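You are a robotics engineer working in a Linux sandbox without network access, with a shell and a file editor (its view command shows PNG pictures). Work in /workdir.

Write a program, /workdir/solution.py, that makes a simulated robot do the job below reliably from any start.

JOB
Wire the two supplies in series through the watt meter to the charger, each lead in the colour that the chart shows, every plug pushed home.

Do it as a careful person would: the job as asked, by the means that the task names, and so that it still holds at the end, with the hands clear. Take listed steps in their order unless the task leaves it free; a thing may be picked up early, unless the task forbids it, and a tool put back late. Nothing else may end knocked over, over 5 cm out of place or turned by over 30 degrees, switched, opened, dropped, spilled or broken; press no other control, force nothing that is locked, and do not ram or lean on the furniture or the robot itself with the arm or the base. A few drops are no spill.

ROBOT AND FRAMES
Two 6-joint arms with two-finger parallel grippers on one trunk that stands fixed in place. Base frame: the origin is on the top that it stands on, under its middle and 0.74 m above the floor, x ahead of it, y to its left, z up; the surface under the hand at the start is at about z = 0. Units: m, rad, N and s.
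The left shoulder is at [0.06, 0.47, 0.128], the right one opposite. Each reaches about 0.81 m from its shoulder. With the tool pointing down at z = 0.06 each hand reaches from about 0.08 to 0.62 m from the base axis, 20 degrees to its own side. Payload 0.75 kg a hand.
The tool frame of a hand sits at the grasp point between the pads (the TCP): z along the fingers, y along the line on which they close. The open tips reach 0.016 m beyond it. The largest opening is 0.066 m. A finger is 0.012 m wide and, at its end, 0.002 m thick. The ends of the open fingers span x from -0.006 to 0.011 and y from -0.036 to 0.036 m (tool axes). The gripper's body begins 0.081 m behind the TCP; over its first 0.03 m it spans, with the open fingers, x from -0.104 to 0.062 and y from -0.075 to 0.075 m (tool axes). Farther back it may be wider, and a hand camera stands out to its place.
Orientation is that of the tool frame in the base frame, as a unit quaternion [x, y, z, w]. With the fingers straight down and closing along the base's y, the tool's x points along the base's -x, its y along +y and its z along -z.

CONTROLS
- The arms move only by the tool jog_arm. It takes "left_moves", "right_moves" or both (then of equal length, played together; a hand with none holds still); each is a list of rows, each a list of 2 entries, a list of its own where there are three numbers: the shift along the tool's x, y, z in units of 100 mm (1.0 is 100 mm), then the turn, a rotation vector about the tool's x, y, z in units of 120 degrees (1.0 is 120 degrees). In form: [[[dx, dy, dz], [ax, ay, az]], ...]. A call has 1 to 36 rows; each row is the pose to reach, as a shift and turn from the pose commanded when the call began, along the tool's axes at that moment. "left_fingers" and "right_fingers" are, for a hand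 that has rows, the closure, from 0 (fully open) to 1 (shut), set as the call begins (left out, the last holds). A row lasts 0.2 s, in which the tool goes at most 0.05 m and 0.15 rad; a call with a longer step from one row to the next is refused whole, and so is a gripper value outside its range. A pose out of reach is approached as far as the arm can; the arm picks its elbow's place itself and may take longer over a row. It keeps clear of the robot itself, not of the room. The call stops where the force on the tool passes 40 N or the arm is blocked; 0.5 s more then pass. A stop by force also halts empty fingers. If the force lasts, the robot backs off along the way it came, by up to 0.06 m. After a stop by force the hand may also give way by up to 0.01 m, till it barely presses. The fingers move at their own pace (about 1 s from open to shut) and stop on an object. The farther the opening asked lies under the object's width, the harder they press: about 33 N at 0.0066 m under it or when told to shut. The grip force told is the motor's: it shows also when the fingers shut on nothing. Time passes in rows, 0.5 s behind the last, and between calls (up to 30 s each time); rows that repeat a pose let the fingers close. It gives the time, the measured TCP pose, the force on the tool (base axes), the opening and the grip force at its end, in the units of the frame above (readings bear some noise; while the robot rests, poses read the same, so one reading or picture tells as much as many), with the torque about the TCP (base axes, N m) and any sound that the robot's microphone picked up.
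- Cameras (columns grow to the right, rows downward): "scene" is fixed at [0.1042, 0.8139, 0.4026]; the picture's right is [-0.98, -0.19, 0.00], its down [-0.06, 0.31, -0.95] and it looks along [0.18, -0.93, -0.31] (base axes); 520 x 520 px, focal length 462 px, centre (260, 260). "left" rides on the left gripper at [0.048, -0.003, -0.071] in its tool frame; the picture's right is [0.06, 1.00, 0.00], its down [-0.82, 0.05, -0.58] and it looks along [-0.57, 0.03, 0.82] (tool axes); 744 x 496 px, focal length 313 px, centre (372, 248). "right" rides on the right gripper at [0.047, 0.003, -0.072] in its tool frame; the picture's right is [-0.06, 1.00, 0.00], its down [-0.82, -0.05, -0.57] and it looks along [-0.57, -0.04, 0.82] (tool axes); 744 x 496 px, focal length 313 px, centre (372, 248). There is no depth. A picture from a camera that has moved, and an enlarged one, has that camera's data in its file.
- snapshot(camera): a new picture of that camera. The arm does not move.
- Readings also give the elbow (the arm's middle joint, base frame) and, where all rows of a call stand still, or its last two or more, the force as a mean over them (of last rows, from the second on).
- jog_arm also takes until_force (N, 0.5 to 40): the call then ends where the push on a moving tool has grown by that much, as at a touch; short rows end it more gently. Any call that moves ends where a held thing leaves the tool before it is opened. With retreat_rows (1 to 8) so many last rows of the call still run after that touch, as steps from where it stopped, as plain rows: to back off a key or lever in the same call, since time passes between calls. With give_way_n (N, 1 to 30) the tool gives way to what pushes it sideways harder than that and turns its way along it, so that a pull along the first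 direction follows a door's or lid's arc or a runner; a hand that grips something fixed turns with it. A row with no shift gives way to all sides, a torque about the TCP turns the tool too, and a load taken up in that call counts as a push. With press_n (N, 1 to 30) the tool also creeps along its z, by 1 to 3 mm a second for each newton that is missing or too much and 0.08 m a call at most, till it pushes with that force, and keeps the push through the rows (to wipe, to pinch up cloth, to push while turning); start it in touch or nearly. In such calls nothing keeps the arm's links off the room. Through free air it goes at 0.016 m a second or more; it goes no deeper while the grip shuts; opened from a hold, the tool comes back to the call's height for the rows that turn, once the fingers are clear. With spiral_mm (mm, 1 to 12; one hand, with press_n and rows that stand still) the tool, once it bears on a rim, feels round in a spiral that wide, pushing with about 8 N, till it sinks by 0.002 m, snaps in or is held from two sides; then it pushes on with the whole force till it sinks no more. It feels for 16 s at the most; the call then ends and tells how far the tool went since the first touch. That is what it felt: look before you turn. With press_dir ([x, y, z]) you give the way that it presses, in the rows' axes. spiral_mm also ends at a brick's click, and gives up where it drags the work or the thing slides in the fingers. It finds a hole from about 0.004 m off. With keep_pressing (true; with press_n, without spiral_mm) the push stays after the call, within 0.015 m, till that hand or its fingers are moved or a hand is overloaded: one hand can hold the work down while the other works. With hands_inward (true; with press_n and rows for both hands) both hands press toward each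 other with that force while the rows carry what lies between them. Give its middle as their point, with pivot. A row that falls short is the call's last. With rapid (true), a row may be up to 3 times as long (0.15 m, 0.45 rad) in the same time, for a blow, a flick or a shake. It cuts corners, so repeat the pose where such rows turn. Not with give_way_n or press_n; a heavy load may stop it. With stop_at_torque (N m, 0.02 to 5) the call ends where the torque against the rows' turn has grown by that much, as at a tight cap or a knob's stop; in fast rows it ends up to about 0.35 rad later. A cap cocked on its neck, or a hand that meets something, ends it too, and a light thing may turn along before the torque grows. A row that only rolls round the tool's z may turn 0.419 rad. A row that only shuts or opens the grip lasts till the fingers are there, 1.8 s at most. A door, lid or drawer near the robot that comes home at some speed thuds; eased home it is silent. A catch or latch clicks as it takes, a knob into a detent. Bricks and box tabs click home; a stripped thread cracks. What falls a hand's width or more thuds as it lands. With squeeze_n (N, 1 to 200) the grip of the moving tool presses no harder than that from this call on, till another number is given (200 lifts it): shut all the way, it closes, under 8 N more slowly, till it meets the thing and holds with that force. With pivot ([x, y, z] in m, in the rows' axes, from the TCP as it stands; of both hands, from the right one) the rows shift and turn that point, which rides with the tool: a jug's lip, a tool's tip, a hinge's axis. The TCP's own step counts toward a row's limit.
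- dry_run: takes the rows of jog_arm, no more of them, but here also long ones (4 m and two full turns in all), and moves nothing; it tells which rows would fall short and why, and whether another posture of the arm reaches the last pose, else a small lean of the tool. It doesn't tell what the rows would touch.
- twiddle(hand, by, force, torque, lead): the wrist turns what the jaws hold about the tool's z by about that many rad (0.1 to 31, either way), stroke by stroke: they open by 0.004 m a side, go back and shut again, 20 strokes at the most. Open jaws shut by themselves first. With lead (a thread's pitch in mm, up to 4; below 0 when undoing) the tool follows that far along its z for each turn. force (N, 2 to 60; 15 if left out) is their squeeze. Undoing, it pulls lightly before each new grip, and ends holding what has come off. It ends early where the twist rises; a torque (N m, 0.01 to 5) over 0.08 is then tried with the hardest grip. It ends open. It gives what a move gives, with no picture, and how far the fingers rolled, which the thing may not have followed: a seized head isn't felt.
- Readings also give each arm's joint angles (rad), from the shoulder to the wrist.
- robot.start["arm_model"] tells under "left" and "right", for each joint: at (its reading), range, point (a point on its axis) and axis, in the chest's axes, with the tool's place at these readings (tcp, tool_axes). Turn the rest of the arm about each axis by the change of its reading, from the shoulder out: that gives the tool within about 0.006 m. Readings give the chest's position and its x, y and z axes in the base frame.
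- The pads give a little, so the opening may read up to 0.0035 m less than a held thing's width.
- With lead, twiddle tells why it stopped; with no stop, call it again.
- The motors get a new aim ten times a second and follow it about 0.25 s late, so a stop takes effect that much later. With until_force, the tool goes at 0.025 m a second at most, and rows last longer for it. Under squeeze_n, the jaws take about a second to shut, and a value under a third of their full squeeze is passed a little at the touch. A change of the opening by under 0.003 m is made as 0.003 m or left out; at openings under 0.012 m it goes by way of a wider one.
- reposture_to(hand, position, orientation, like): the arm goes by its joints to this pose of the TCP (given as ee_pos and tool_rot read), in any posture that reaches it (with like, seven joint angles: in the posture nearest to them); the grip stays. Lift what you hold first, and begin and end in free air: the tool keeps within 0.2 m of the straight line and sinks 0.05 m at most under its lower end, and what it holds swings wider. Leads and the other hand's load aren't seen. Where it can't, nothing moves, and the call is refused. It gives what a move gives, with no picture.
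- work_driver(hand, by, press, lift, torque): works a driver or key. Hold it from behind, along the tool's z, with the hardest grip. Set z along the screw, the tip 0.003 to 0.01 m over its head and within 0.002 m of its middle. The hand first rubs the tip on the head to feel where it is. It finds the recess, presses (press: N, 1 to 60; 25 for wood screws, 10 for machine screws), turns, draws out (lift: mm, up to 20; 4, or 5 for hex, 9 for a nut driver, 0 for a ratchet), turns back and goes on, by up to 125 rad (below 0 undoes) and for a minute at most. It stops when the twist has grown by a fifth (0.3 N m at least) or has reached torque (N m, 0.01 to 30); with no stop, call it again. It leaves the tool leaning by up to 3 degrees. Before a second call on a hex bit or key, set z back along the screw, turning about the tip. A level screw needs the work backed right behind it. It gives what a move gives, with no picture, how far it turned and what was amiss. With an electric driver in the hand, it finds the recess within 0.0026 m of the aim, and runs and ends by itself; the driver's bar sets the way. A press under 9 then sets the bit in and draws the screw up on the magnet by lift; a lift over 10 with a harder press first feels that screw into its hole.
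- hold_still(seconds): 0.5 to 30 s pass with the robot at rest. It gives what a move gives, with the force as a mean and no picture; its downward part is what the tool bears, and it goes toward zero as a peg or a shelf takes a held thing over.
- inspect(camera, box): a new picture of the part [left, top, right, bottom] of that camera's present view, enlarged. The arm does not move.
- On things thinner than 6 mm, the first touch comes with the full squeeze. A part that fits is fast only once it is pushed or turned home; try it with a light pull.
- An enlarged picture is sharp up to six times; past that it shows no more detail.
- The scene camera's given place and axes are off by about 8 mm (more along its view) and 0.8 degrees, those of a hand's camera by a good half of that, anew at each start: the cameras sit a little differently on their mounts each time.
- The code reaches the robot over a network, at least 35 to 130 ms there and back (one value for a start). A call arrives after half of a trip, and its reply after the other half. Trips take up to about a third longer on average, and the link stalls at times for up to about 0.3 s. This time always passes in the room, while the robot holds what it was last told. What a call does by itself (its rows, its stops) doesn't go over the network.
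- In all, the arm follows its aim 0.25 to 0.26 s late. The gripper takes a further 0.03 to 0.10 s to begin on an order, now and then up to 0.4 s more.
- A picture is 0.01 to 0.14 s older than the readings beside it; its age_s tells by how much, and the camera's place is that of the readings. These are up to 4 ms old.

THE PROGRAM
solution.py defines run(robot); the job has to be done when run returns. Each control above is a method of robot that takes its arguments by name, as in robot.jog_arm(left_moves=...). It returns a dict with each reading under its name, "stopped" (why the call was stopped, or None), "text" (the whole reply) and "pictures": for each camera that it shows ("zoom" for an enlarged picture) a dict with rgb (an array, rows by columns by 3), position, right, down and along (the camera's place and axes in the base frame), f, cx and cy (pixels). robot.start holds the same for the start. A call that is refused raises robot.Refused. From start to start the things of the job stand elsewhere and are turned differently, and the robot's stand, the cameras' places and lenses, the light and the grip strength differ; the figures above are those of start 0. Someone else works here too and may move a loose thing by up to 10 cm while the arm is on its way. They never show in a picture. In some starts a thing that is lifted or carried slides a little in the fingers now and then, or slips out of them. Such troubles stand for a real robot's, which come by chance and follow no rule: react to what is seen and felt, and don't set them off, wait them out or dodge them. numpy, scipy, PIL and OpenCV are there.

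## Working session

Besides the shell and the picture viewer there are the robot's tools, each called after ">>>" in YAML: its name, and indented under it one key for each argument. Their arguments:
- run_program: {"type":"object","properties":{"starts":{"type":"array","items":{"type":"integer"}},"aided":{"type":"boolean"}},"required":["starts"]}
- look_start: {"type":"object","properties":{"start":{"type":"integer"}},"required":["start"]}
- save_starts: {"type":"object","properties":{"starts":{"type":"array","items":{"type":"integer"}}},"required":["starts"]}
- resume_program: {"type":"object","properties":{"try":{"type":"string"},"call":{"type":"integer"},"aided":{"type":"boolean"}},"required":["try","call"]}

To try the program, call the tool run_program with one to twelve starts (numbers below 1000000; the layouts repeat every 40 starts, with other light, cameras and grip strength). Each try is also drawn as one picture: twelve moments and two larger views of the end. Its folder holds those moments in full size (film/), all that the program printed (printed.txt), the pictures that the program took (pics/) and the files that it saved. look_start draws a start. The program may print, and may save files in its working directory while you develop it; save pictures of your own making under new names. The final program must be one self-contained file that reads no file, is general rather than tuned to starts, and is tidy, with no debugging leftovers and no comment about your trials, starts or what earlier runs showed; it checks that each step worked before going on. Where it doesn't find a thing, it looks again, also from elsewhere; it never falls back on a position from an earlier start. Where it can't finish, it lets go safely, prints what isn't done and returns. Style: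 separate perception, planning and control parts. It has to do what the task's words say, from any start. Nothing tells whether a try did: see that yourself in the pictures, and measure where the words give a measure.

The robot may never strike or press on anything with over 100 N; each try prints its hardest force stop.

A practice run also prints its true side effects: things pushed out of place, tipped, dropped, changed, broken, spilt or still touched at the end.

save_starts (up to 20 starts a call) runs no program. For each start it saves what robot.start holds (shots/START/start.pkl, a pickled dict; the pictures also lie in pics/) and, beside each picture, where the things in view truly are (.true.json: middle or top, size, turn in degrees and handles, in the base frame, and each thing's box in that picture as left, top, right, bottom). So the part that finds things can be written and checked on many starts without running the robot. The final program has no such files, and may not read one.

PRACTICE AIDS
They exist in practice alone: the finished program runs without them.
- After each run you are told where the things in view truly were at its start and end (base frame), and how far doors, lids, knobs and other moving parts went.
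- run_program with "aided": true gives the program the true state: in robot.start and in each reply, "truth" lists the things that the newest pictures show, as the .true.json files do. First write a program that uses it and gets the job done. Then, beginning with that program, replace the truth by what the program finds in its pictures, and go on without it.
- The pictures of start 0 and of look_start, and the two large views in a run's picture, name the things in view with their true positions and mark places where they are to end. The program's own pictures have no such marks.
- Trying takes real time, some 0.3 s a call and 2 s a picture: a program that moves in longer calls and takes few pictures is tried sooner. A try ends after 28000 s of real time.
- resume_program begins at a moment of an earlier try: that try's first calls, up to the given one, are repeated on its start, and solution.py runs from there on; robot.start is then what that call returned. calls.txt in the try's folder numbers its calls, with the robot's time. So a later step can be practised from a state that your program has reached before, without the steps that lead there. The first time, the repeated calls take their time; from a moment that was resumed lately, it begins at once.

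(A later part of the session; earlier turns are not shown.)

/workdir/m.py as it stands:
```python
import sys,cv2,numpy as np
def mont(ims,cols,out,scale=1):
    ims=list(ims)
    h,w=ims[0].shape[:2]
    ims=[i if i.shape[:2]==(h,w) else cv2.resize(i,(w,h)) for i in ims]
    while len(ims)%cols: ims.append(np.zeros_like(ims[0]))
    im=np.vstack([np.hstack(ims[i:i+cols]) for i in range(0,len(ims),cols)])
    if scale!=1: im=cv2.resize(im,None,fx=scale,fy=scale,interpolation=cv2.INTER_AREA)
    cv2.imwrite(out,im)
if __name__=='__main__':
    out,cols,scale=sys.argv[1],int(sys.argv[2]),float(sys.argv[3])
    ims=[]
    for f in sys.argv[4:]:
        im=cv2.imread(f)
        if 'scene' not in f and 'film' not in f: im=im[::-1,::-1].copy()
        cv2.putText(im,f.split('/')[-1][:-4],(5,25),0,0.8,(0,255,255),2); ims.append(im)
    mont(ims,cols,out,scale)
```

```bash
cd /workdir && ls && wc -l src/*.py && cat src/a_head.py src/b_view.py
```

```text
__pycache__
an1.py
an2.py
dev.py
geo1.py
geo2.py
geo3.py
kin.py
lib0.py
m.py
mont.py
pics
rec.py
runs
shots
solution.py
src
start0
t1.py
t2.py
t3.py
tmp
  102 src/a_head.py
   62 src/b_view.py
  166 src/c_panel.py
  127 src/d_plug.py
  151 src/m_arm.py
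  608 total
"""Wire two supplies in series through a watt meter to a charger with five banana leads.

The file has four parts: the known shapes of the things, perception, planning and control.
Lengths are in metres and angles in radians. The rig's frame has its origin on the bench under
the middle of the front panel, x into the panel, y to the left and z up. A plug's frame has its
origin where the pin leaves the body, x along the pin and z up.
"""
import heapq
import itertools
from dataclasses import dataclass, field

import cv2
import numpy as np
from scipy import ndimage
from scipy.spatial.transform import Rotation

# ======================================================================================
# Known shapes
# ======================================================================================

MM = 0.001
DEG = np.pi / 180

# Socket name: (place along the panel, brightness of the panel between disc and white rim).
SOCKETS = {
    "supply 1 -": (0.2625, 0.7), "supply 1 +": (0.2225, 0.7),
    "supply 2 -": (0.1675, 0.7), "supply 2 +": (0.1275, 0.7),
    "meter in -": (0.0638, 0.2), "meter in +": (0.0238, 0.2),
    "meter out -": (-0.0280, 0.2), "meter out +": (-0.0680, 0.2),
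    "charger -": (-0.1520, 0.03), "charger +": (-0.1920, 0.03),
}
SOCKET_HEIGHT = 0.042
RIM_RADIUS, RIM_WIDTH = 9.2 * MM, 0.9 * MM
RIG_HALF_WIDTH, RIG_DEPTH, RIG_HEIGHT = 0.2975, 0.175, 0.086

BODY_LENGTH, BODY_HALF, BODY_ROUND = 30 * MM, 6.45 * MM, 3.0 * MM
PIN_LENGTH, PIN_RADIUS, PIN_ROUND = 16.9 * MM, 1.92 * MM, 0.8 * MM
BOOT_LENGTH, BOOT_RADII = 8.2 * MM, (4.5 * MM, 2.9 * MM)
CABLE_RADIUS, CABLE_LENGTH = 2.1 * MM, 0.29


def socket_point(name):
    """Middle of a socket's mouth in the rig's frame."""
    return np.array([0.0, SOCKETS[name][0], SOCKET_HEIGHT])


# ======================================================================================
# Geometry
# ======================================================================================

def rotation(vector):
    return Rotation.from_rotvec(vector).as_matrix()


def rotation_vector(matrix):
    return Rotation.from_matrix(matrix).as_rotvec()


def unit(vectors):
    vectors = np.asarray(vectors, float)
    return vectors / np.maximum(np.linalg.norm(vectors, axis=-1, keepdims=True), 1e-12)


def wrap(angle):
    return (angle + np.pi) % (2 * np.pi) - np.pi


class Pose:
    """A rigid placement. `pose(points)` maps points from its frame to the parent's."""

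    def __init__(self, p=(0, 0, 0), R=None):
        self.p = np.array(p, float)
        self.R = np.eye(3) if R is None else np.array(R, float)

    @staticmethod
    def flat(x, y, yaw, z=0.0):
        return Pose([x, y, z], rotation([0, 0, yaw]))

    def __call__(self, points):
        return np.asarray(points, float) @ self.R.T + self.p

    def __matmul__(self, other):
        return Pose(self(other.p), self.R @ other.R)

    @property
    def inverse(self):
        return Pose(-self.R.T @ self.p, self.R.T)

    @property
    def yaw(self):
        return float(np.arctan2(self.R[1, 0], self.R[0, 0]))

    def moved(self, twist):
        """Shifted by twist[:3] and turned about its own origin by twist[3:], in parent axes."""
        return Pose(self.p + twist[:3], rotation(twist[3:]) @ self.R)

    def shifted(self, shift):
        return Pose(self.p + shift, self.R)

    def twist_from(self, other):
        return np.r_[self.p - other.p, rotation_vector(self.R @ other.R.T)]


# ======================================================================================
# Perception: pictures
# ======================================================================================

class View:
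    """One picture with its lens, and its camera's pose as the arm reads it."""

    def __init__(self, picture):
        self.rgb = np.ascontiguousarray(picture["rgb"][..., :3], np.float32)
        self.f = float(picture["f"])
        self.centre = np.array([picture["cx"], picture["cy"]], float) - 0.5
        axes = np.column_stack([picture["right"], picture["down"], picture["along"]])
        self.read = Pose(picture["position"], Rotation.from_matrix(axes).as_matrix())

    def project(self, points):
        """Pixels of points given in the camera's frame; those behind it fall far outside."""
        depth = points[..., 2:]
        return np.where(depth > 0.01, points[..., :2] / np.maximum(depth, 0.01) * self.f + self.centre, -1e4)

    def rays(self, pixels):
        flat = (pixels - self.centre) / self.f
        return np.concatenate([flat, np.ones_like(flat[..., :1])], -1)

    def shows(self, pixels, margin=1):
        size = np.array(self.rgb.shape[1::-1])
        return np.all((pixels >= margin) & (pixels <= size - 1 - margin), -1)

    def sample(self, pixels):
        """Colours at a two-dimensional array of pixels."""
        return cv2.remap(self.rgb, pixels.astype(np.float32), None, cv2.INTER_LINEAR,
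                         borderMode=cv2.BORDER_REPLICATE)


def numeric_jacobian(residuals, pose):
    """Residuals at a pose and their derivatives by its twist."""
    base = residuals(pose)
    return base, np.column_stack([(residuals(pose.moved(step)) - base) / 1e-5 for step in np.eye(6) * 1e-5])


def robust_pose_fit(residuals, pose, prior, prior_weight, rounds=6):
    """Fit a pose to residuals given in standard deviations, some of which are outliers.

    Returns the pose, the information that the residuals alone hold, and their weights.
    """
    for step in range(rounds):
        values, jacobian = numeric_jacobian(residuals, pose)
        scale = 1.5 * 2.0 ** max(0, rounds - 4 - step)
        weights = 1 / (1 + (values / scale) ** 2) ** 2
        information = jacobian.T @ (jacobian * weights[:, None])
        gradient = jacobian.T @ (values * weights) + prior_weight @ pose.twist_from(prior)
        pose = pose.moved(-np.linalg.solve(information + prior_weight, gradient))
    return pose, information, weights


def parabola_peaks(scores):
    """Place and height of each row's highest value, between samples."""
    best = np.clip(scores.argmax(1), 1, scores.shape[1] - 2)
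    low, mid, high = (scores[np.arange(len(scores)), best + k] for k in (-1, 0, 1))
    shift = np.clip((high - low) / np.maximum(2 * (2 * mid - low - high), 1e-9), -1, 1)
    return best + shift, np.where((mid >= low) & (mid >= high), mid, 0.0)
```

```bash
cd /workdir && cat src/c_panel.py src/d_plug.py
```

```text
# ======================================================================================
# Perception: the sockets on the front panel
# ======================================================================================

PANEL_STEP = 0.4 * MM


def panel_picture(view, camera, ys, zs):
    """The panel's plane seen square on, for a camera pose in the rig's frame."""
    y, z = np.meshgrid(ys, zs)
    pixels = view.project(camera.inverse(np.stack([np.zeros_like(y), y, z], -1)))
    return view.sample(pixels), view.shows(pixels)


def rim_scores(image, seen, pixel_size):
    """For each place in a panel picture, how much of a socket's rim lies round it (0 to 1)."""
    blur = max(0.3 * MM, 0.4 * pixel_size) / PANEL_STEP
    level = cv2.GaussianBlur(np.log(image[..., 1] + 12), (0, 0), blur)
    slopes = np.stack(np.gradient(level)[::-1])
    slopes *= seen / (np.linalg.norm(slopes, axis=0) + 0.03)
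    y, x = np.mgrid[-30:31, -30:31] * PANEL_STEP
    radius = np.hypot(x, y) + 1e-9
    best = np.zeros(level.shape)
    for scale in (0.93, 1.0, 1.07):
        ring = np.exp(-0.5 * ((radius - (RIM_RADIUS - 0.7 * MM) * scale) / (0.3 * MM)) ** 2)
        ring /= ring.sum()
        score = sum(cv2.filter2D(slope, -1, (ring * along / radius).astype(np.float32))
                    for slope, along in zip(slopes, (x, y)))
        best = np.maximum(best, score)
    return best


def find_discs(view, camera, ys, zs):
    """Places on the panel that look like sockets, as rows of (y, z, score, redness, blueness)."""
    image, seen = panel_picture(view, camera, ys, zs)
    if seen.sum() < 500:
        return np.zeros((0, 5))
    scores = rim_scores(image, seen, np.linalg.norm(camera.p[[0, 2]] - [0, SOCKET_HEIGHT]) / view.f)
    peaks = (scores == ndimage.maximum_filter(scores, 25)) & (scores > 0.25)
    shade = np.log(image + 12)
    turn = np.linspace(0, 2 * np.pi, 24, endpoint=False)
    discs = []
    for row, column in zip(*np.nonzero(peaks)):
        disc, panel = (
            np.array([ndimage.map_coordinates(shade[..., k], [row + r * np.sin(turn), column + r * np.cos(turn)],
                                              order=0, mode="nearest") for k in range(3)])
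            for r in (6.8 * MM / PANEL_STEP, 12 * MM / PANEL_STEP))
        discs.append([ys[column], zs[row], scores[row, column], np.percentile(disc[0] - disc[1], 65),
                      np.percentile(panel[2] - panel[0], 65)])
    return np.array(discs).reshape(-1, 5)


def match_discs(discs, reach, slack):
    """Name the discs by the sockets' spacing and colours.

    `reach` is how far the row may lie from its place and `slack` how far it may be turned or
    scaled. Returns a score and {socket: (y, z) where it appears}.
    """
    names = list(SOCKETS)
    model = np.array([SOCKETS[name][0] + 1j * SOCKET_HEIGHT for name in names])
    found = discs[:, 0] + 1j * discs[:, 1]
    red = np.array([name.endswith("+") for name in names])
    blue = np.array([name.startswith("meter") for name in names])
    fits = np.where(red[:, None], discs[:, 3] > 0.35, discs[:, 3] < 0.55)
    fits &= np.where(blue[:, None], discs[:, 4] > 0.35, discs[:, 4] < 0.6)
    pairs = np.argwhere(fits & (np.abs(model[:, None] - found) < reach))
    guesses = [(1.0, found[j] - model[i]) for i, j in pairs]
    for (i, j), (k, m) in itertools.combinations(pairs, 2):
        if i != k and j != m:
            gain = (found[m] - found[j]) / (model[k] - model[i])
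            if abs(gain - 1) < slack:
                guesses.append((gain, found[j] - gain * model[i]))
    best = (0.0, {})
    for gain, shift in guesses:
        miss = np.abs((gain * model + shift)[:, None] - found)
        worth = fits * discs[:, 2] * np.clip(1 - (miss / (5 * MM)) ** 2, 0, 1)
        matched = np.nonzero(worth.max(1) > 0.1)[0]
        places = found[worth.argmax(1)][matched]
        score = worth.max(1).sum() - 0.1 * np.mean(np.abs(places - model[matched]) / reach) ** 2
        if score > best[0]:
            best = (score, {names[i]: (place.real, place.imag) for i, place in zip(matched, places)})
    return best


def panel_hits(view, camera, pixels):
    """Where the rays through these pixels meet the panel's plane, as (y, z)."""
    rays = view.rays(pixels) @ camera.R.T
    return camera.p[1:] - rays[..., 1:] * camera.p[0] / np.maximum(rays[..., :1], 1e-3)


def rim_pixels(view, camera, name, span):
    """Pixels on the middle of a socket's white rim, looked for within `span` of its place."""
    centre = socket_point(name)
    turn = np.linspace(0, 2 * np.pi, 48, endpoint=False)
    spokes = np.column_stack([np.zeros_like(turn), np.cos(turn), np.sin(turn)])
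    pixel_size = np.linalg.norm(camera.p - centre) / view.f
    step, half = 0.1 * MM, int((1.0 * MM + 2 * pixel_size) / (0.1 * MM))
    radii = RIM_RADIUS + np.arange(-half - int(span / step), half + int(span / step) + 1) * step
    pixels = view.project(camera.inverse(centre + spokes[:, None] * radii[:, None]))
    profiles = np.lib.stride_tricks.sliding_window_view(view.sample(pixels)[..., 1], 2 * half + 1, axis=1)
    profiles = profiles - profiles.mean(2, keepdims=True)
    across = np.arange(-half, half + 1) * step
    shape = np.clip((across + RIM_WIDTH / 2) / step + 0.5, 0, 1)
    shape -= np.clip((across - RIM_WIDTH / 2) / step + 0.5, 0, 1) * (1 - SOCKETS[name][1])
    shape = ndimage.gaussian_filter1d(shape, max(0.8 * pixel_size, 0.12 * MM) / step, mode="nearest")
    likeness = profiles @ unit(shape - shape.mean()) / np.sqrt((profiles ** 2).sum(2) + 4.0 * len(shape))
    place, height = parabola_peaks(likeness)
    good = (height > 0.75) & view.shows(pixels).all(1)
    radius = radii[half] + place[good] * step
    return view.project(camera.inverse(centre + spokes[good] * radius[:, None]))


@dataclass
class PanelFix:
    """A camera's pose in the rig's frame, measured on the sockets' rims."""
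    camera: Pose
    information: np.ndarray
    support: dict


def fit_rims(view, camera, prior, prior_weight):
    """Refine a camera pose on all the rims that it shows."""
    fix = None
    for span in (2.0 * MM, 0.9 * MM, 0.6 * MM):
        rims = {name: rim_pixels(view, camera, name, span) for name in SOCKETS
                if view.shows(view.project(camera.inverse(socket_point(name))), -20)}
        rims = {name: pixels for name, pixels in rims.items() if len(pixels) >= 12}
        if not rims:
            return None
        owner = np.concatenate([[name] * len(pixels) for name, pixels in rims.items()])
        pixels = np.vstack(list(rims.values()))
        centres = np.array([socket_point(name) for name in owner])
        sigma = np.hypot(0.6 * np.linalg.norm(centres - camera.p, axis=1) / view.f, 0.08 * MM)

        def residuals(pose):
            return (np.linalg.norm(panel_hits(view, pose, pixels) - centres[:, 1:], axis=1) - RIM_RADIUS) / sigma

        camera, information, weights = robust_pose_fit(residuals, camera, prior, prior_weight)
        fix = PanelFix(camera, information, {name: weights[owner == name].sum() / 48 for name in rims})
    return fix if max(fix.support.values()) > 0.3 else None


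def locate_panel(view, prior, covariance, reach, slack=0.08):
    """Measure a camera's pose in the rig's frame, starting from a rough one. None if unseen."""
    ys = np.arange(-0.21 - reach, 0.28 + reach, PANEL_STEP)
    row = np.column_stack([np.zeros_like(ys), ys, np.full_like(ys, SOCKET_HEIGHT)])
    ys = ys[view.shows(view.project(prior.inverse(row)), -0.2 * view.f)]
    margin = min(reach, 0.035) + 0.012
    if len(ys) < 50 or prior.p[0] > -0.03:
        return None
    discs = find_discs(view, prior, ys, np.arange(-margin, margin, PANEL_STEP) + SOCKET_HEIGHT)
    _, places = match_discs(discs, reach, slack)
    if not places:
        return None
    pixels = view.project(prior.inverse([[0, y, z] for y, z in places.values()]))
    centres = np.array([socket_point(name)[1:] for name in places])
    weight = np.linalg.inv(covariance)
    camera = prior
    for _ in range(6):
        values, jacobian = numeric_jacobian(
            lambda pose: (panel_hits(view, pose, pixels) - centres).ravel() / (0.6 * MM), camera)
        camera = camera.moved(-np.linalg.solve(jacobian.T @ jacobian + weight,
                                               jacobian.T @ values + weight @ camera.twist_from(prior)))
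    return fit_rims(view, camera, prior, weight)


# ======================================================================================
# Perception: one plug's exact pose, from its outline
# ======================================================================================

def plug_parts():
    """Points on the surfaces of a plug's three convex parts: body, pin and boot."""
    angles = np.linspace(0, np.pi / 2, 6)
    octant = np.array([[np.cos(a) * np.cos(b), np.cos(a) * np.sin(b), np.sin(a)] for a in angles for b in angles])
    core = np.array([BODY_LENGTH / 2, BODY_HALF, BODY_HALF]) - BODY_ROUND
    body = np.vstack([(core + octant * BODY_ROUND) * signs for signs in itertools.product((-1, 1), repeat=3)])
    turn = np.linspace(0, 2 * np.pi, 24, endpoint=False)

    def lathe(profile):
        return np.vstack([np.column_stack([np.full(24, x), r * np.cos(turn), r * np.sin(turn)]) for x, r in profile])

    nose = [(PIN_LENGTH - PIN_ROUND * (1 - np.sin(a)), PIN_RADIUS - PIN_ROUND * (1 - np.cos(a))) for a in angles]
    return {"body": body - [BODY_LENGTH / 2, 0, 0], "pin": lathe([(0, PIN_RADIUS)] + nose),
            "boot": lathe([(-BODY_LENGTH, BOOT_RADII[0]), (-BODY_LENGTH - BOOT_LENGTH, BOOT_RADII[1])])}


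PLUG_PARTS = plug_parts()
PIN_TIP = np.array([PIN_LENGTH, 0, 0])


def plug_outline(view, plug, spacing=0.7 * MM):
    """Points on a plug's outline as the camera sees it, their outward normals, and which are pin."""
    hulls = {}
    for part, points in PLUG_PARTS.items():
        pixels = view.project(plug(points)).astype(np.float32)
        order = cv2.convexHull(pixels, returnPoints=False)[:, 0]
        hulls[part] = (points[order], pixels[order])
    margin = 0.5 * MM * view.f / plug.p[2]
    points, normals, on_pin = [], [], []
    for part, (corners, pixels) in hulls.items():
        corners, pixels = np.vstack([corners, corners[:1]]), np.vstack([pixels, pixels[:1]])
        way = np.r_[0, np.cumsum(np.linalg.norm(np.diff(pixels, axis=0), axis=1))]
        stops = np.arange(0, way[-1], spacing * view.f / plug.p[2] * (0.6 if part == "pin" else 1))
        sides = np.diff(pixels, axis=0)[np.searchsorted(way, stops, "right") - 1]
        spots = np.column_stack([np.interp(stops, way, corners[:, k]) for k in range(3)])
        others = [hull for other, (_, hull) in hulls.items() if other != part]
        free = np.array([all(cv2.pointPolygonTest(hull, (float(u), float(v)), True) < -margin for hull in others)
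                         for u, v in view.project(plug(spots))], bool)
        free &= spots[:, 0] > -BODY_LENGTH - BOOT_LENGTH + 1 * MM
        points.append(spots[free])
        normals.append(unit(sides[free] @ [[0, -1], [1, 0]]))
        on_pin.append(np.full(free.sum(), part == "pin"))
    return np.vstack(points), np.vstack(normals), np.concatenate(on_pin)


def tint(rgb, colour):
    """How strongly colours lean to a lead's colour or to the pins' brass, as a log ratio."""
    red, green, blue = np.moveaxis(np.log(np.maximum(rgb, 0) + 10), -1, 0)
    if colour == "red":
        return red - green - 0.5 * np.abs(green - blue)
    if colour == "yellow":
        return np.minimum(red, green + 0.2) - blue
    if colour == "brass":
        return red - blue
    return 5.0 - np.maximum(np.maximum(red, green), blue) - np.abs(red - blue)


def outline_edges(view, plug, colour, span):
    """Look across the model's outline for the real one.

    Returns the model's points and normals, the pixels found, which were found, and which are pin.
    """
    points, normals, on_pin = plug_outline(view, plug)
    pixels = view.project(plug(points))
    scale = view.f / plug.p[2]
    step, side = 0.5, int(max(4, 0.9 * MM * scale))
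    reach = int(max(span * scale, 2) / step)
    offsets = np.arange(-reach - side, reach + side + 1) * step
    lines = view.sample(pixels[:, None] + normals[:, None] * offsets[:, None])
    slope = np.linalg.norm(ndimage.gaussian_filter1d(lines, 1.6, axis=1, order=1), axis=2)[:, side:-side]
    smooth = ndimage.uniform_filter1d(lines, 3, axis=1)
    tints = np.where(on_pin[:, None], tint(smooth, "brass"), tint(smooth, colour))
    inside, outside = tints[:, :-2 * side], tints[:, 2 * side:]
    gate = np.clip((inside - outside - 0.12) / 0.25, 0, 1) * np.clip((inside - np.where(on_pin, 0, 0.3)[:, None]) / 0.2, 0, 1)
    nearness = 1 - 0.3 * np.linspace(-1, 1, slope.shape[1]) ** 2
    crest = (slope == ndimage.maximum_filter1d(slope, 5, axis=1))
    choice = (crest * gate * np.sqrt(slope) * nearness)[:, 1:-1].argmax(1) + 1
    rows = np.arange(len(points))
    place, height = parabola_peaks(slope[rows[:, None], choice[:, None] + [-1, 0, 1]])
    found = (height > 0.8) & (gate[rows, choice] > 0.3) & view.shows(pixels, 4)
    return points, normals, pixels + normals * ((choice + place - 1 - reach) * step)[:, None], found, on_pin


@dataclass
class PlugFix:
    """A plug's pose in the camera's frame, and the shares of its outline that were seen there."""
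    pose: Pose
    body: float
    front: float
    pin: float

    @property
    def score(self):
        return self.body + 0.5 * self.front + 0.5 * self.pin


def fit_plug(view, colour, guess, prior, covariance, spans=(3, 2, 1, 0.6, 0.5)):
    """Fit a plug's model to a picture. Poses are in the camera's frame. None if it isn't there."""
    plug, weight = guess, np.linalg.inv(covariance)
    for span in spans:
        if plug.p[2] < 0.05 or not view.shows(view.project(plug.p), -30):
            return None
        points, normals, targets, found, on_pin = outline_edges(view, plug, colour, span * MM)
        if found.sum() < 15:
            return None
        sigma = np.hypot(0.5, max(0.08, 0.3 * (span - 0.5)) * MM * view.f / plug.p[2])

        def residuals(pose):
            return ((view.project(pose(points[found])) - targets[found]) * normals[found]).sum(1) / sigma

        plug, _, weights = robust_pose_fit(residuals, plug, prior, weight, rounds=4)
    agreed = np.zeros(len(points))
    agreed[found] = weights > 0.3
    front = ~on_pin & (points[:, 0] > -BODY_ROUND)
    return PlugFix(plug, *(agreed[part].sum() / max(part.sum(), 1) for part in (~on_pin, front, on_pin)))


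def plug_covariance(plug, shifts, turns):
    """Uncertainty of a plug's pose, given along and about its own axes."""
    axes = np.kron(np.eye(2), plug.R)
    return axes @ np.diag(np.r_[shifts, turns]) ** 2 @ axes.T
```

```bash
cd /workdir && cat src/m_arm.py solution.py dev.py rec.py lib0.py
```

```text
# ======================================================================================
# Control: one arm
# ======================================================================================

JOINTS = [0, 1, 3, 4, 5, 6]
JOINT_STIFFNESS = np.array([105.0, 265.0, 225.0, 92.0, 92.0, 10.0])
JOINT_FRICTION = np.array([7.0, 10.0, 7.0, 4.0, 3.5, 6.0]) * 1e-3
FULL_OPENING = 0.066


class Chain:
    """Kinematics of one arm, from the model that the robot tells."""

    def __init__(self, model, chest):
        self.home = np.array(model["at"])[JOINTS]
        self.limits = np.array(model["range"])[JOINTS]
        self.points = chest(np.array(model["point"])[JOINTS])
        self.axes = unit(np.array(model["axis"])[JOINTS]) @ chest.R.T
        self.tool = chest @ Pose(model["tcp"], Rotation.from_matrix(np.array(model["tool_axes"]).T).as_matrix())

    def links(self, angles):
        """The tool's pose, and each joint's place and axis."""
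        carried, points, axes = Pose(), [], []
        for point, axis, turn in zip(self.points, self.axes, Rotation.from_rotvec(
                self.axes * (angles - self.home)[:, None]).as_matrix()):
            points.append(carried(point))
            axes.append(carried.R @ axis)
            carried = carried @ Pose(point - turn @ point, turn)
        return carried @ self.tool, np.array(points), np.array(axes)

    def forward(self, angles):
        return self.links(angles)[0]

    def jacobian(self, angles, at):
        """Twist of a frame at the point `at`, riding on the tool, for each joint's turn."""
        _, points, axes = self.links(angles)
        return np.vstack([np.cross(axes, at - points).T, axes.T])

    def inverse(self, pose, near):
        """Joint angles for a pose, reached smoothly from `near`. None if there are none."""
        angles = np.array(near, float)
        for _ in range(40):
            tool, points, axes = self.links(angles)
            miss = pose.twist_from(tool)
            if np.abs(miss).max() < 1e-6:
                return angles
            jacobian = np.vstack([np.cross(axes, tool.p - points).T, axes.T])
            step = np.linalg.solve(jacobian.T @ jacobian + 1e-6 * np.eye(6), jacobian.T @ miss)
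            angles += step * min(1.0, 0.35 / np.abs(step).max())
        return None


class Arm:
    """Moves one arm. Poses are those that its motors read.

    Each joint trails its command by a droop plus a friction band. Both are learnt as the arm
    moves, and short moves command them on top.
    """

    def __init__(self, robot, side):
        self.robot, self.side, self.reading = robot, side, robot.start
        chest = Pose(robot.start["chest position"], np.array(robot.start["chest axes"]).T)
        self.chain = Chain(robot.start["arm_model"][side], chest)
        self.command = self.pose
        self.lag = np.column_stack([np.zeros(6), JOINT_FRICTION])
        self.lag_covariance = np.array([np.diag([4e-3, 0.35 * band]) ** 2 for band in JOINT_FRICTION])

    def told(self, name):
        return self.reading[f"{self.side}_{name}"]

    @property
    def pose(self):
        return Pose(self.told("ee_pos"), Rotation.from_quat(self.told("tool_rot")).as_matrix())

    @property
    def angles(self):
        counted = np.array(self.told("joint angles"))[JOINTS]
        exact = self.chain.inverse(self.pose, counted)
        return counted if exact is None else exact

    @property
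    def opening(self):
        return self.told("opening")

    def jog(self, poses, opening=None, **options):
        """Play commanded poses as rows. False if the robot stopped short of the last."""
        for first in range(0, len(poses), 36):
            batch = poses[first:first + 36]
            steps = [self.command.inverse @ pose for pose in batch]
            options[f"{self.side}_moves"] = [
                [(step.p / 0.1).tolist(), (rotation_vector(step.R) / (120 * DEG)).tolist()] for step in steps]
            if opening is not None:
                options[f"{self.side}_fingers"] = float(np.clip(1 - opening / FULL_OPENING, 0, 1))
            self.reading = self.robot.jog_arm(**options)
            if self.reading["stopped"]:
                self.command = self.pose
                return False
            self.command = batch[-1]
        return True

    def line(self, start, end, speed):
        """Rows from one pose to another, at `speed` metres a row."""
        twist = end.twist_from(start)
        count = int(max(1, np.ceil(np.linalg.norm(twist[:3]) / speed), np.ceil(np.linalg.norm(twist[3:]) / 0.13)))
        return [start.moved(twist * k / count) for k in range(1, count + 1)]

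    def rest(self, seconds=0.5):
        self.reading = self.robot.hold_still(seconds=seconds)

    def grip(self, opening):
        self.jog([self.command] * 3, opening)

    def move(self, pose, via=(), speed=0.03, opening=None):
        """Go to a pose along straight lines, making up for the joints' lag at the end."""
        before = angles = self.angles
        rows, last = [], self.command
        for corner in [*via, pose]:
            rows += self.line(last, corner, speed)
            last = corner
        ways = np.zeros(6)
        for row in (rows[:-1] + [pose]):
            after = self.chain.inverse(row, angles)
            if after is None:
                return self.jog(rows, opening)
            ways = np.where(np.abs(after - angles) > 1.5e-3, np.sign(after - angles), ways)
            angles = after
        droop, band = self.lag.T
        pushed = angles + droop + band * ways
        rows[-1:] = self.line(rows[-2] if len(rows) > 1 else self.command, self.chain.forward(pushed), 0.045)
        if not self.jog(rows + [rows[-1]] * 2 + [self.chain.forward(angles + droop)], opening):
            return False
        self.learn_lag(pushed - self.angles, ways, self.angles - before)
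        return True

    def learn_lag(self, lags, ways, travel):
        """One Kalman step for each joint's droop and friction band."""
        for joint, (lag, covariance) in enumerate(zip(self.lag, self.lag_covariance)):
            covariance += np.diag([0.006, 0.001]) ** 2 * min(np.abs(travel).max(), 0.5) + np.eye(2) * 2e-4 ** 2
            if ways[joint]:
                row = np.array([1.0, ways[joint]])
                gain = covariance @ row / (row @ covariance @ row + 1.5e-3 ** 2)
                lag += gain * np.clip(lags[joint] - row @ lag, -0.008, 0.008)
                covariance -= np.outer(gain, row @ covariance)
            lag[1] = np.clip(lag[1], 0.0, 3 * JOINT_FRICTION[joint])

    def pressing(self, pose, force, at):
        """Joint commands that hold the tool at `pose` while it exerts `force` at the point `at`."""
        angles = self.chain.inverse(pose, self.angles)
        return angles + self.lag[:, 0] + self.chain.jacobian(angles, at)[:3].T @ force / JOINT_STIFFNESS

import sys; sys.path.insert(0,'/workdir')
from dev import *
from rec import Rec
from lib0 import ori
def run(robot):
    robot=Rec(robot)
    try: go(robot)
    finally: robot.save()
def go(robot):
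    R_=Arm(robot,'right'); R_.move(Pose([0.25,-0.3,0.22],ori()))
    a=Arm(robot,'left')
    def mv(P,**k):
        a.move(P,**k); print('   move err',a.pose.twist_from(P)*1000,'lag',a.lag[:,0]*1000,a.lag[:,1]*1000)
    R=ori(23,15); c=np.array([0.279,0.147,0]); d=np.array([np.cos(np.radians(25)),np.sin(np.radians(25)),0])
    p=c-d*0.003
    mv(Pose(p+[0,0,0.08],R),opening=0.036); mv(Pose(p+[0,0,0.04],R)); mv(Pose(p+[0,0,0.021],R)); a.grip(0)
    mv(Pose(p+[0,0,0.055],R))
    R=ori(-2,15); mv(Pose([0.335,0.243,0.056],R))
    rig=Pose.flat(0.467-0.086,0.022,0); cov=np.diag([.004]*3+[.5*DEG]*3)**2
    S=socket_point('supply 1 +'); st={'plug':None}
    def look():
        r=robot.inspect(camera='left',box=[222,150,522,350]); v=View(r['pictures']['zoom'])
        pr=(rig.inverse@v.read).moved(np.r_[0,-.002,-.0045,-2.65*DEG,.4*DEG,2.35*DEG]); f=locate_panel(v,pr,cov,0.015)
        cam=f.camera
        col,P=min(true_plugs(r['truth']),key=lambda x:np.linalg.norm(x[1].p-a.pose.p))
        g=st['plug'] or (rig@cam).inverse@P
        fx=fit_plug(v,col,g,g,plug_covariance(g,[.003]*3,[2*DEG]*3)); st['plug']=fx.pose
        W=cam@fx.pose; e=W(PIN_TIP)-S
        print('tip',e*1000,'ang',rotation_vector(W.R)/DEG,'true tip',(rig.inverse(P(PIN_TIP))-S)*1000,'incam',fx.pose(PIN_TIP)*1000,'F',a.told('wrist_force'),[l for l in a.reading['text'].split('\n') if not l.startswith(('left','right','chest','time'))])
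        return e
    for off in [(0,0),(1,0),(-1,0),(0,1),(0,-1),(2,0),(-2,0),(0,2),(0,-2),(0,0)]:
        print('== offset',off)
        goal=np.r_[-0.004,np.array(off)*MM]
        for i in range(4):
            e=look()
            if abs(goal-e)[1:].max()<0.0004 and abs(goal-e)[0]<0.002: break
            mv(a.pose.shifted(goal-e))
        base=a.pose.shifted([-e[0],0,0])
        mv(base.shifted([0.002,0,0]),speed=0.002); e=look()
        for F in (3,6):
            a.jog([a.chain.forward(a.pressing(base.shifted([0.004,0,0]),np.array([F,0,0]),base.p+[0.035,0,-0.013]))]*2); e=look()
        if off==(0,0):
            for F in (8,10,12,14,16,18,20,22,24):
                dep=a.pose.p[0]-base.p[0]
                a.jog([a.chain.forward(a.pressing(base.shifted([dep+0.002,0,0]),np.array([F,0,0]),base.p+[0.035,0,-0.013]))]*2); e=look()
            for F in (0,-4,-8,-12,-16,-20,-24,-24,-24):
                dep=a.pose.p[0]-base.p[0]
                if dep<0.001: break
                a.jog([a.chain.forward(a.pressing(base.shifted([dep-0.002,0,0]),np.array([F,0,0]),base.p+[0.035,0,-0.013]))]*2); e=look()
        mv(base.shifted([-0.008,0,0]))
import glob,pickle,json,sys,time,os
for _f in sorted(glob.glob('/workdir/src/*.py')): exec(compile(open(_f).read(),_f,'exec'))
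np.set_printoptions(suppress=True,linewidth=200,precision=2)
from m import mont
def views(run):
    out=[]; last=None
    for n,k,r,*c in pickle.load(open(run+'/log.pkl','rb')):
        if 'left_ee_pos' in r: last=r
        for cam,p in r.get('pictures',{}).items():
            v=View(p); v.hand=k.get('camera',cam); v.kind=n; v.reading=last; v.truth=r.get('truth'); out.append(v)
    return out
def draw(im,px,col=(0,255,0),s=1):
    for u in np.reshape(px,(-1,2)):
        if np.all(np.abs(u)<5000): cv2.circle(im,tuple(np.round((u+.5)*s*16-8).astype(int).tolist()),12,col,-1,cv2.LINE_AA,4)
def true_plugs(truth):
    out=[]
    for t in truth:
        if 'plug' in t['name']:
            R=rotation([0,0,(t['yaw']+90)*DEG])@rotation([0,(t['tilt']-90)*DEG,0])
            out.append((t['name'].split()[0],Pose(np.array(t['centre'])+R@[0.0106,0,0],R)))
    return out
def show_plug(v,pose,colour,size=300,gain=1.3):
    pts,nrm,tg,found,on=outline_edges(v,pose,colour,0.6*MM); px=v.project(pose(pts))
    c=(px.min(0)+px.max(0))/2; h=(px.max(0)-px.min(0)).max()*0.62; s=size/(2*h)
    M=np.array([[s,0,size/2-s*c[0]],[0,s,size/2-s*c[1]]]); im=cv2.warpAffine((v.rgb[...,::-1]*gain).clip(0,255).astype('u1'),M,(size,size),flags=cv2.INTER_CUBIC)
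    draw(im,(px*s+M[:,2])[found]); draw(im,(px*s+M[:,2])[~found],(255,0,255)); return im[::-1,::-1].copy()
import pickle,time
class Rec:
    """dev only: records the calls"""
    def __init__(s,robot): s._r=robot; s.start=robot.start; s.Refused=robot.Refused; s.log=[('start',{},robot.start)]; s.keep=True
    def __getattr__(s,n):
        def f(**k):
            r=getattr(s._r,n)(**k); s.log.append((n,k,r)); return r
        return f
    def save(s): pickle.dump(s.log,open('log.pkl','wb'))
import numpy as np, pickle, time
from scipy.spatial.transform import Rotation as Rot
DOWN=np.array([[-1.,0,0],[0,1,0],[0,0,-1]])
def ori(yaw=0,pitch=0,roll=0):
    # pitch>0: fingers point forward
    return Rot.from_euler('z',yaw,degrees=True).as_matrix()@Rot.from_euler('y',-pitch,degrees=True).as_matrix()@Rot.from_euler('x',roll,degrees=True).as_matrix()@DOWN
class Bot:
    def __init__(s,robot):
        s.r=robot; s.last=robot.start; s.log=[]; s.cmd={h:s.pose(h) for h in('left','right')}
    def pose(s,h): return np.array(s.last[h+'_ee_pos']),Rot.from_quat(s.last[h+'_tool_rot']).as_matrix()
    def call(s,name,**k):
        t=time.time(); r=getattr(s.r,name)(**k); 
        if 'left_ee_pos' in r: s.last=r
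        s.log.append((name,k,r,{h:(s.cmd[h][0].copy(),s.cmd[h][1].copy()) for h in s.cmd})); return r
    def goto(s,h,p,R,step=0.03,hold=0,fingers=None,**k):
        p0,R0=s.cmd[h]; d=R0.T@(np.array(p)-p0); w=Rot.from_matrix(R0.T@R).as_rotvec()
        n=int(max(1,np.ceil(np.linalg.norm(d)/step),np.ceil(np.linalg.norm(w)/0.12)))
        rows=[[(d*min(1,i/n)*10).tolist(),(w*min(1,i/n)/(2*np.pi/3)).tolist()] for i in range(1,n+1+hold)]
        k[h+'_moves']=rows
        if fingers is not None: k[h+'_fingers']=fingers
        s.cmd[h]=(np.array(p,float),R.copy())
        r=s.call('jog_arm',**k)
        pm,Rm=s.pose(h)
        print(h,'t=%.1f'%r['time_s'],'cmd',np.round(p,4),'err mm',np.round((pm-p)*1000,1),'deg',np.round(Rot.from_matrix(Rm@R.T).as_rotvec(degrees=True),1),'F',r[h+'_wrist_force'],'open',r[h+'_opening'],r['stopped'])
        return r
    def save(s): pickle.dump(s.log,open('log.pkl','wb'))
```

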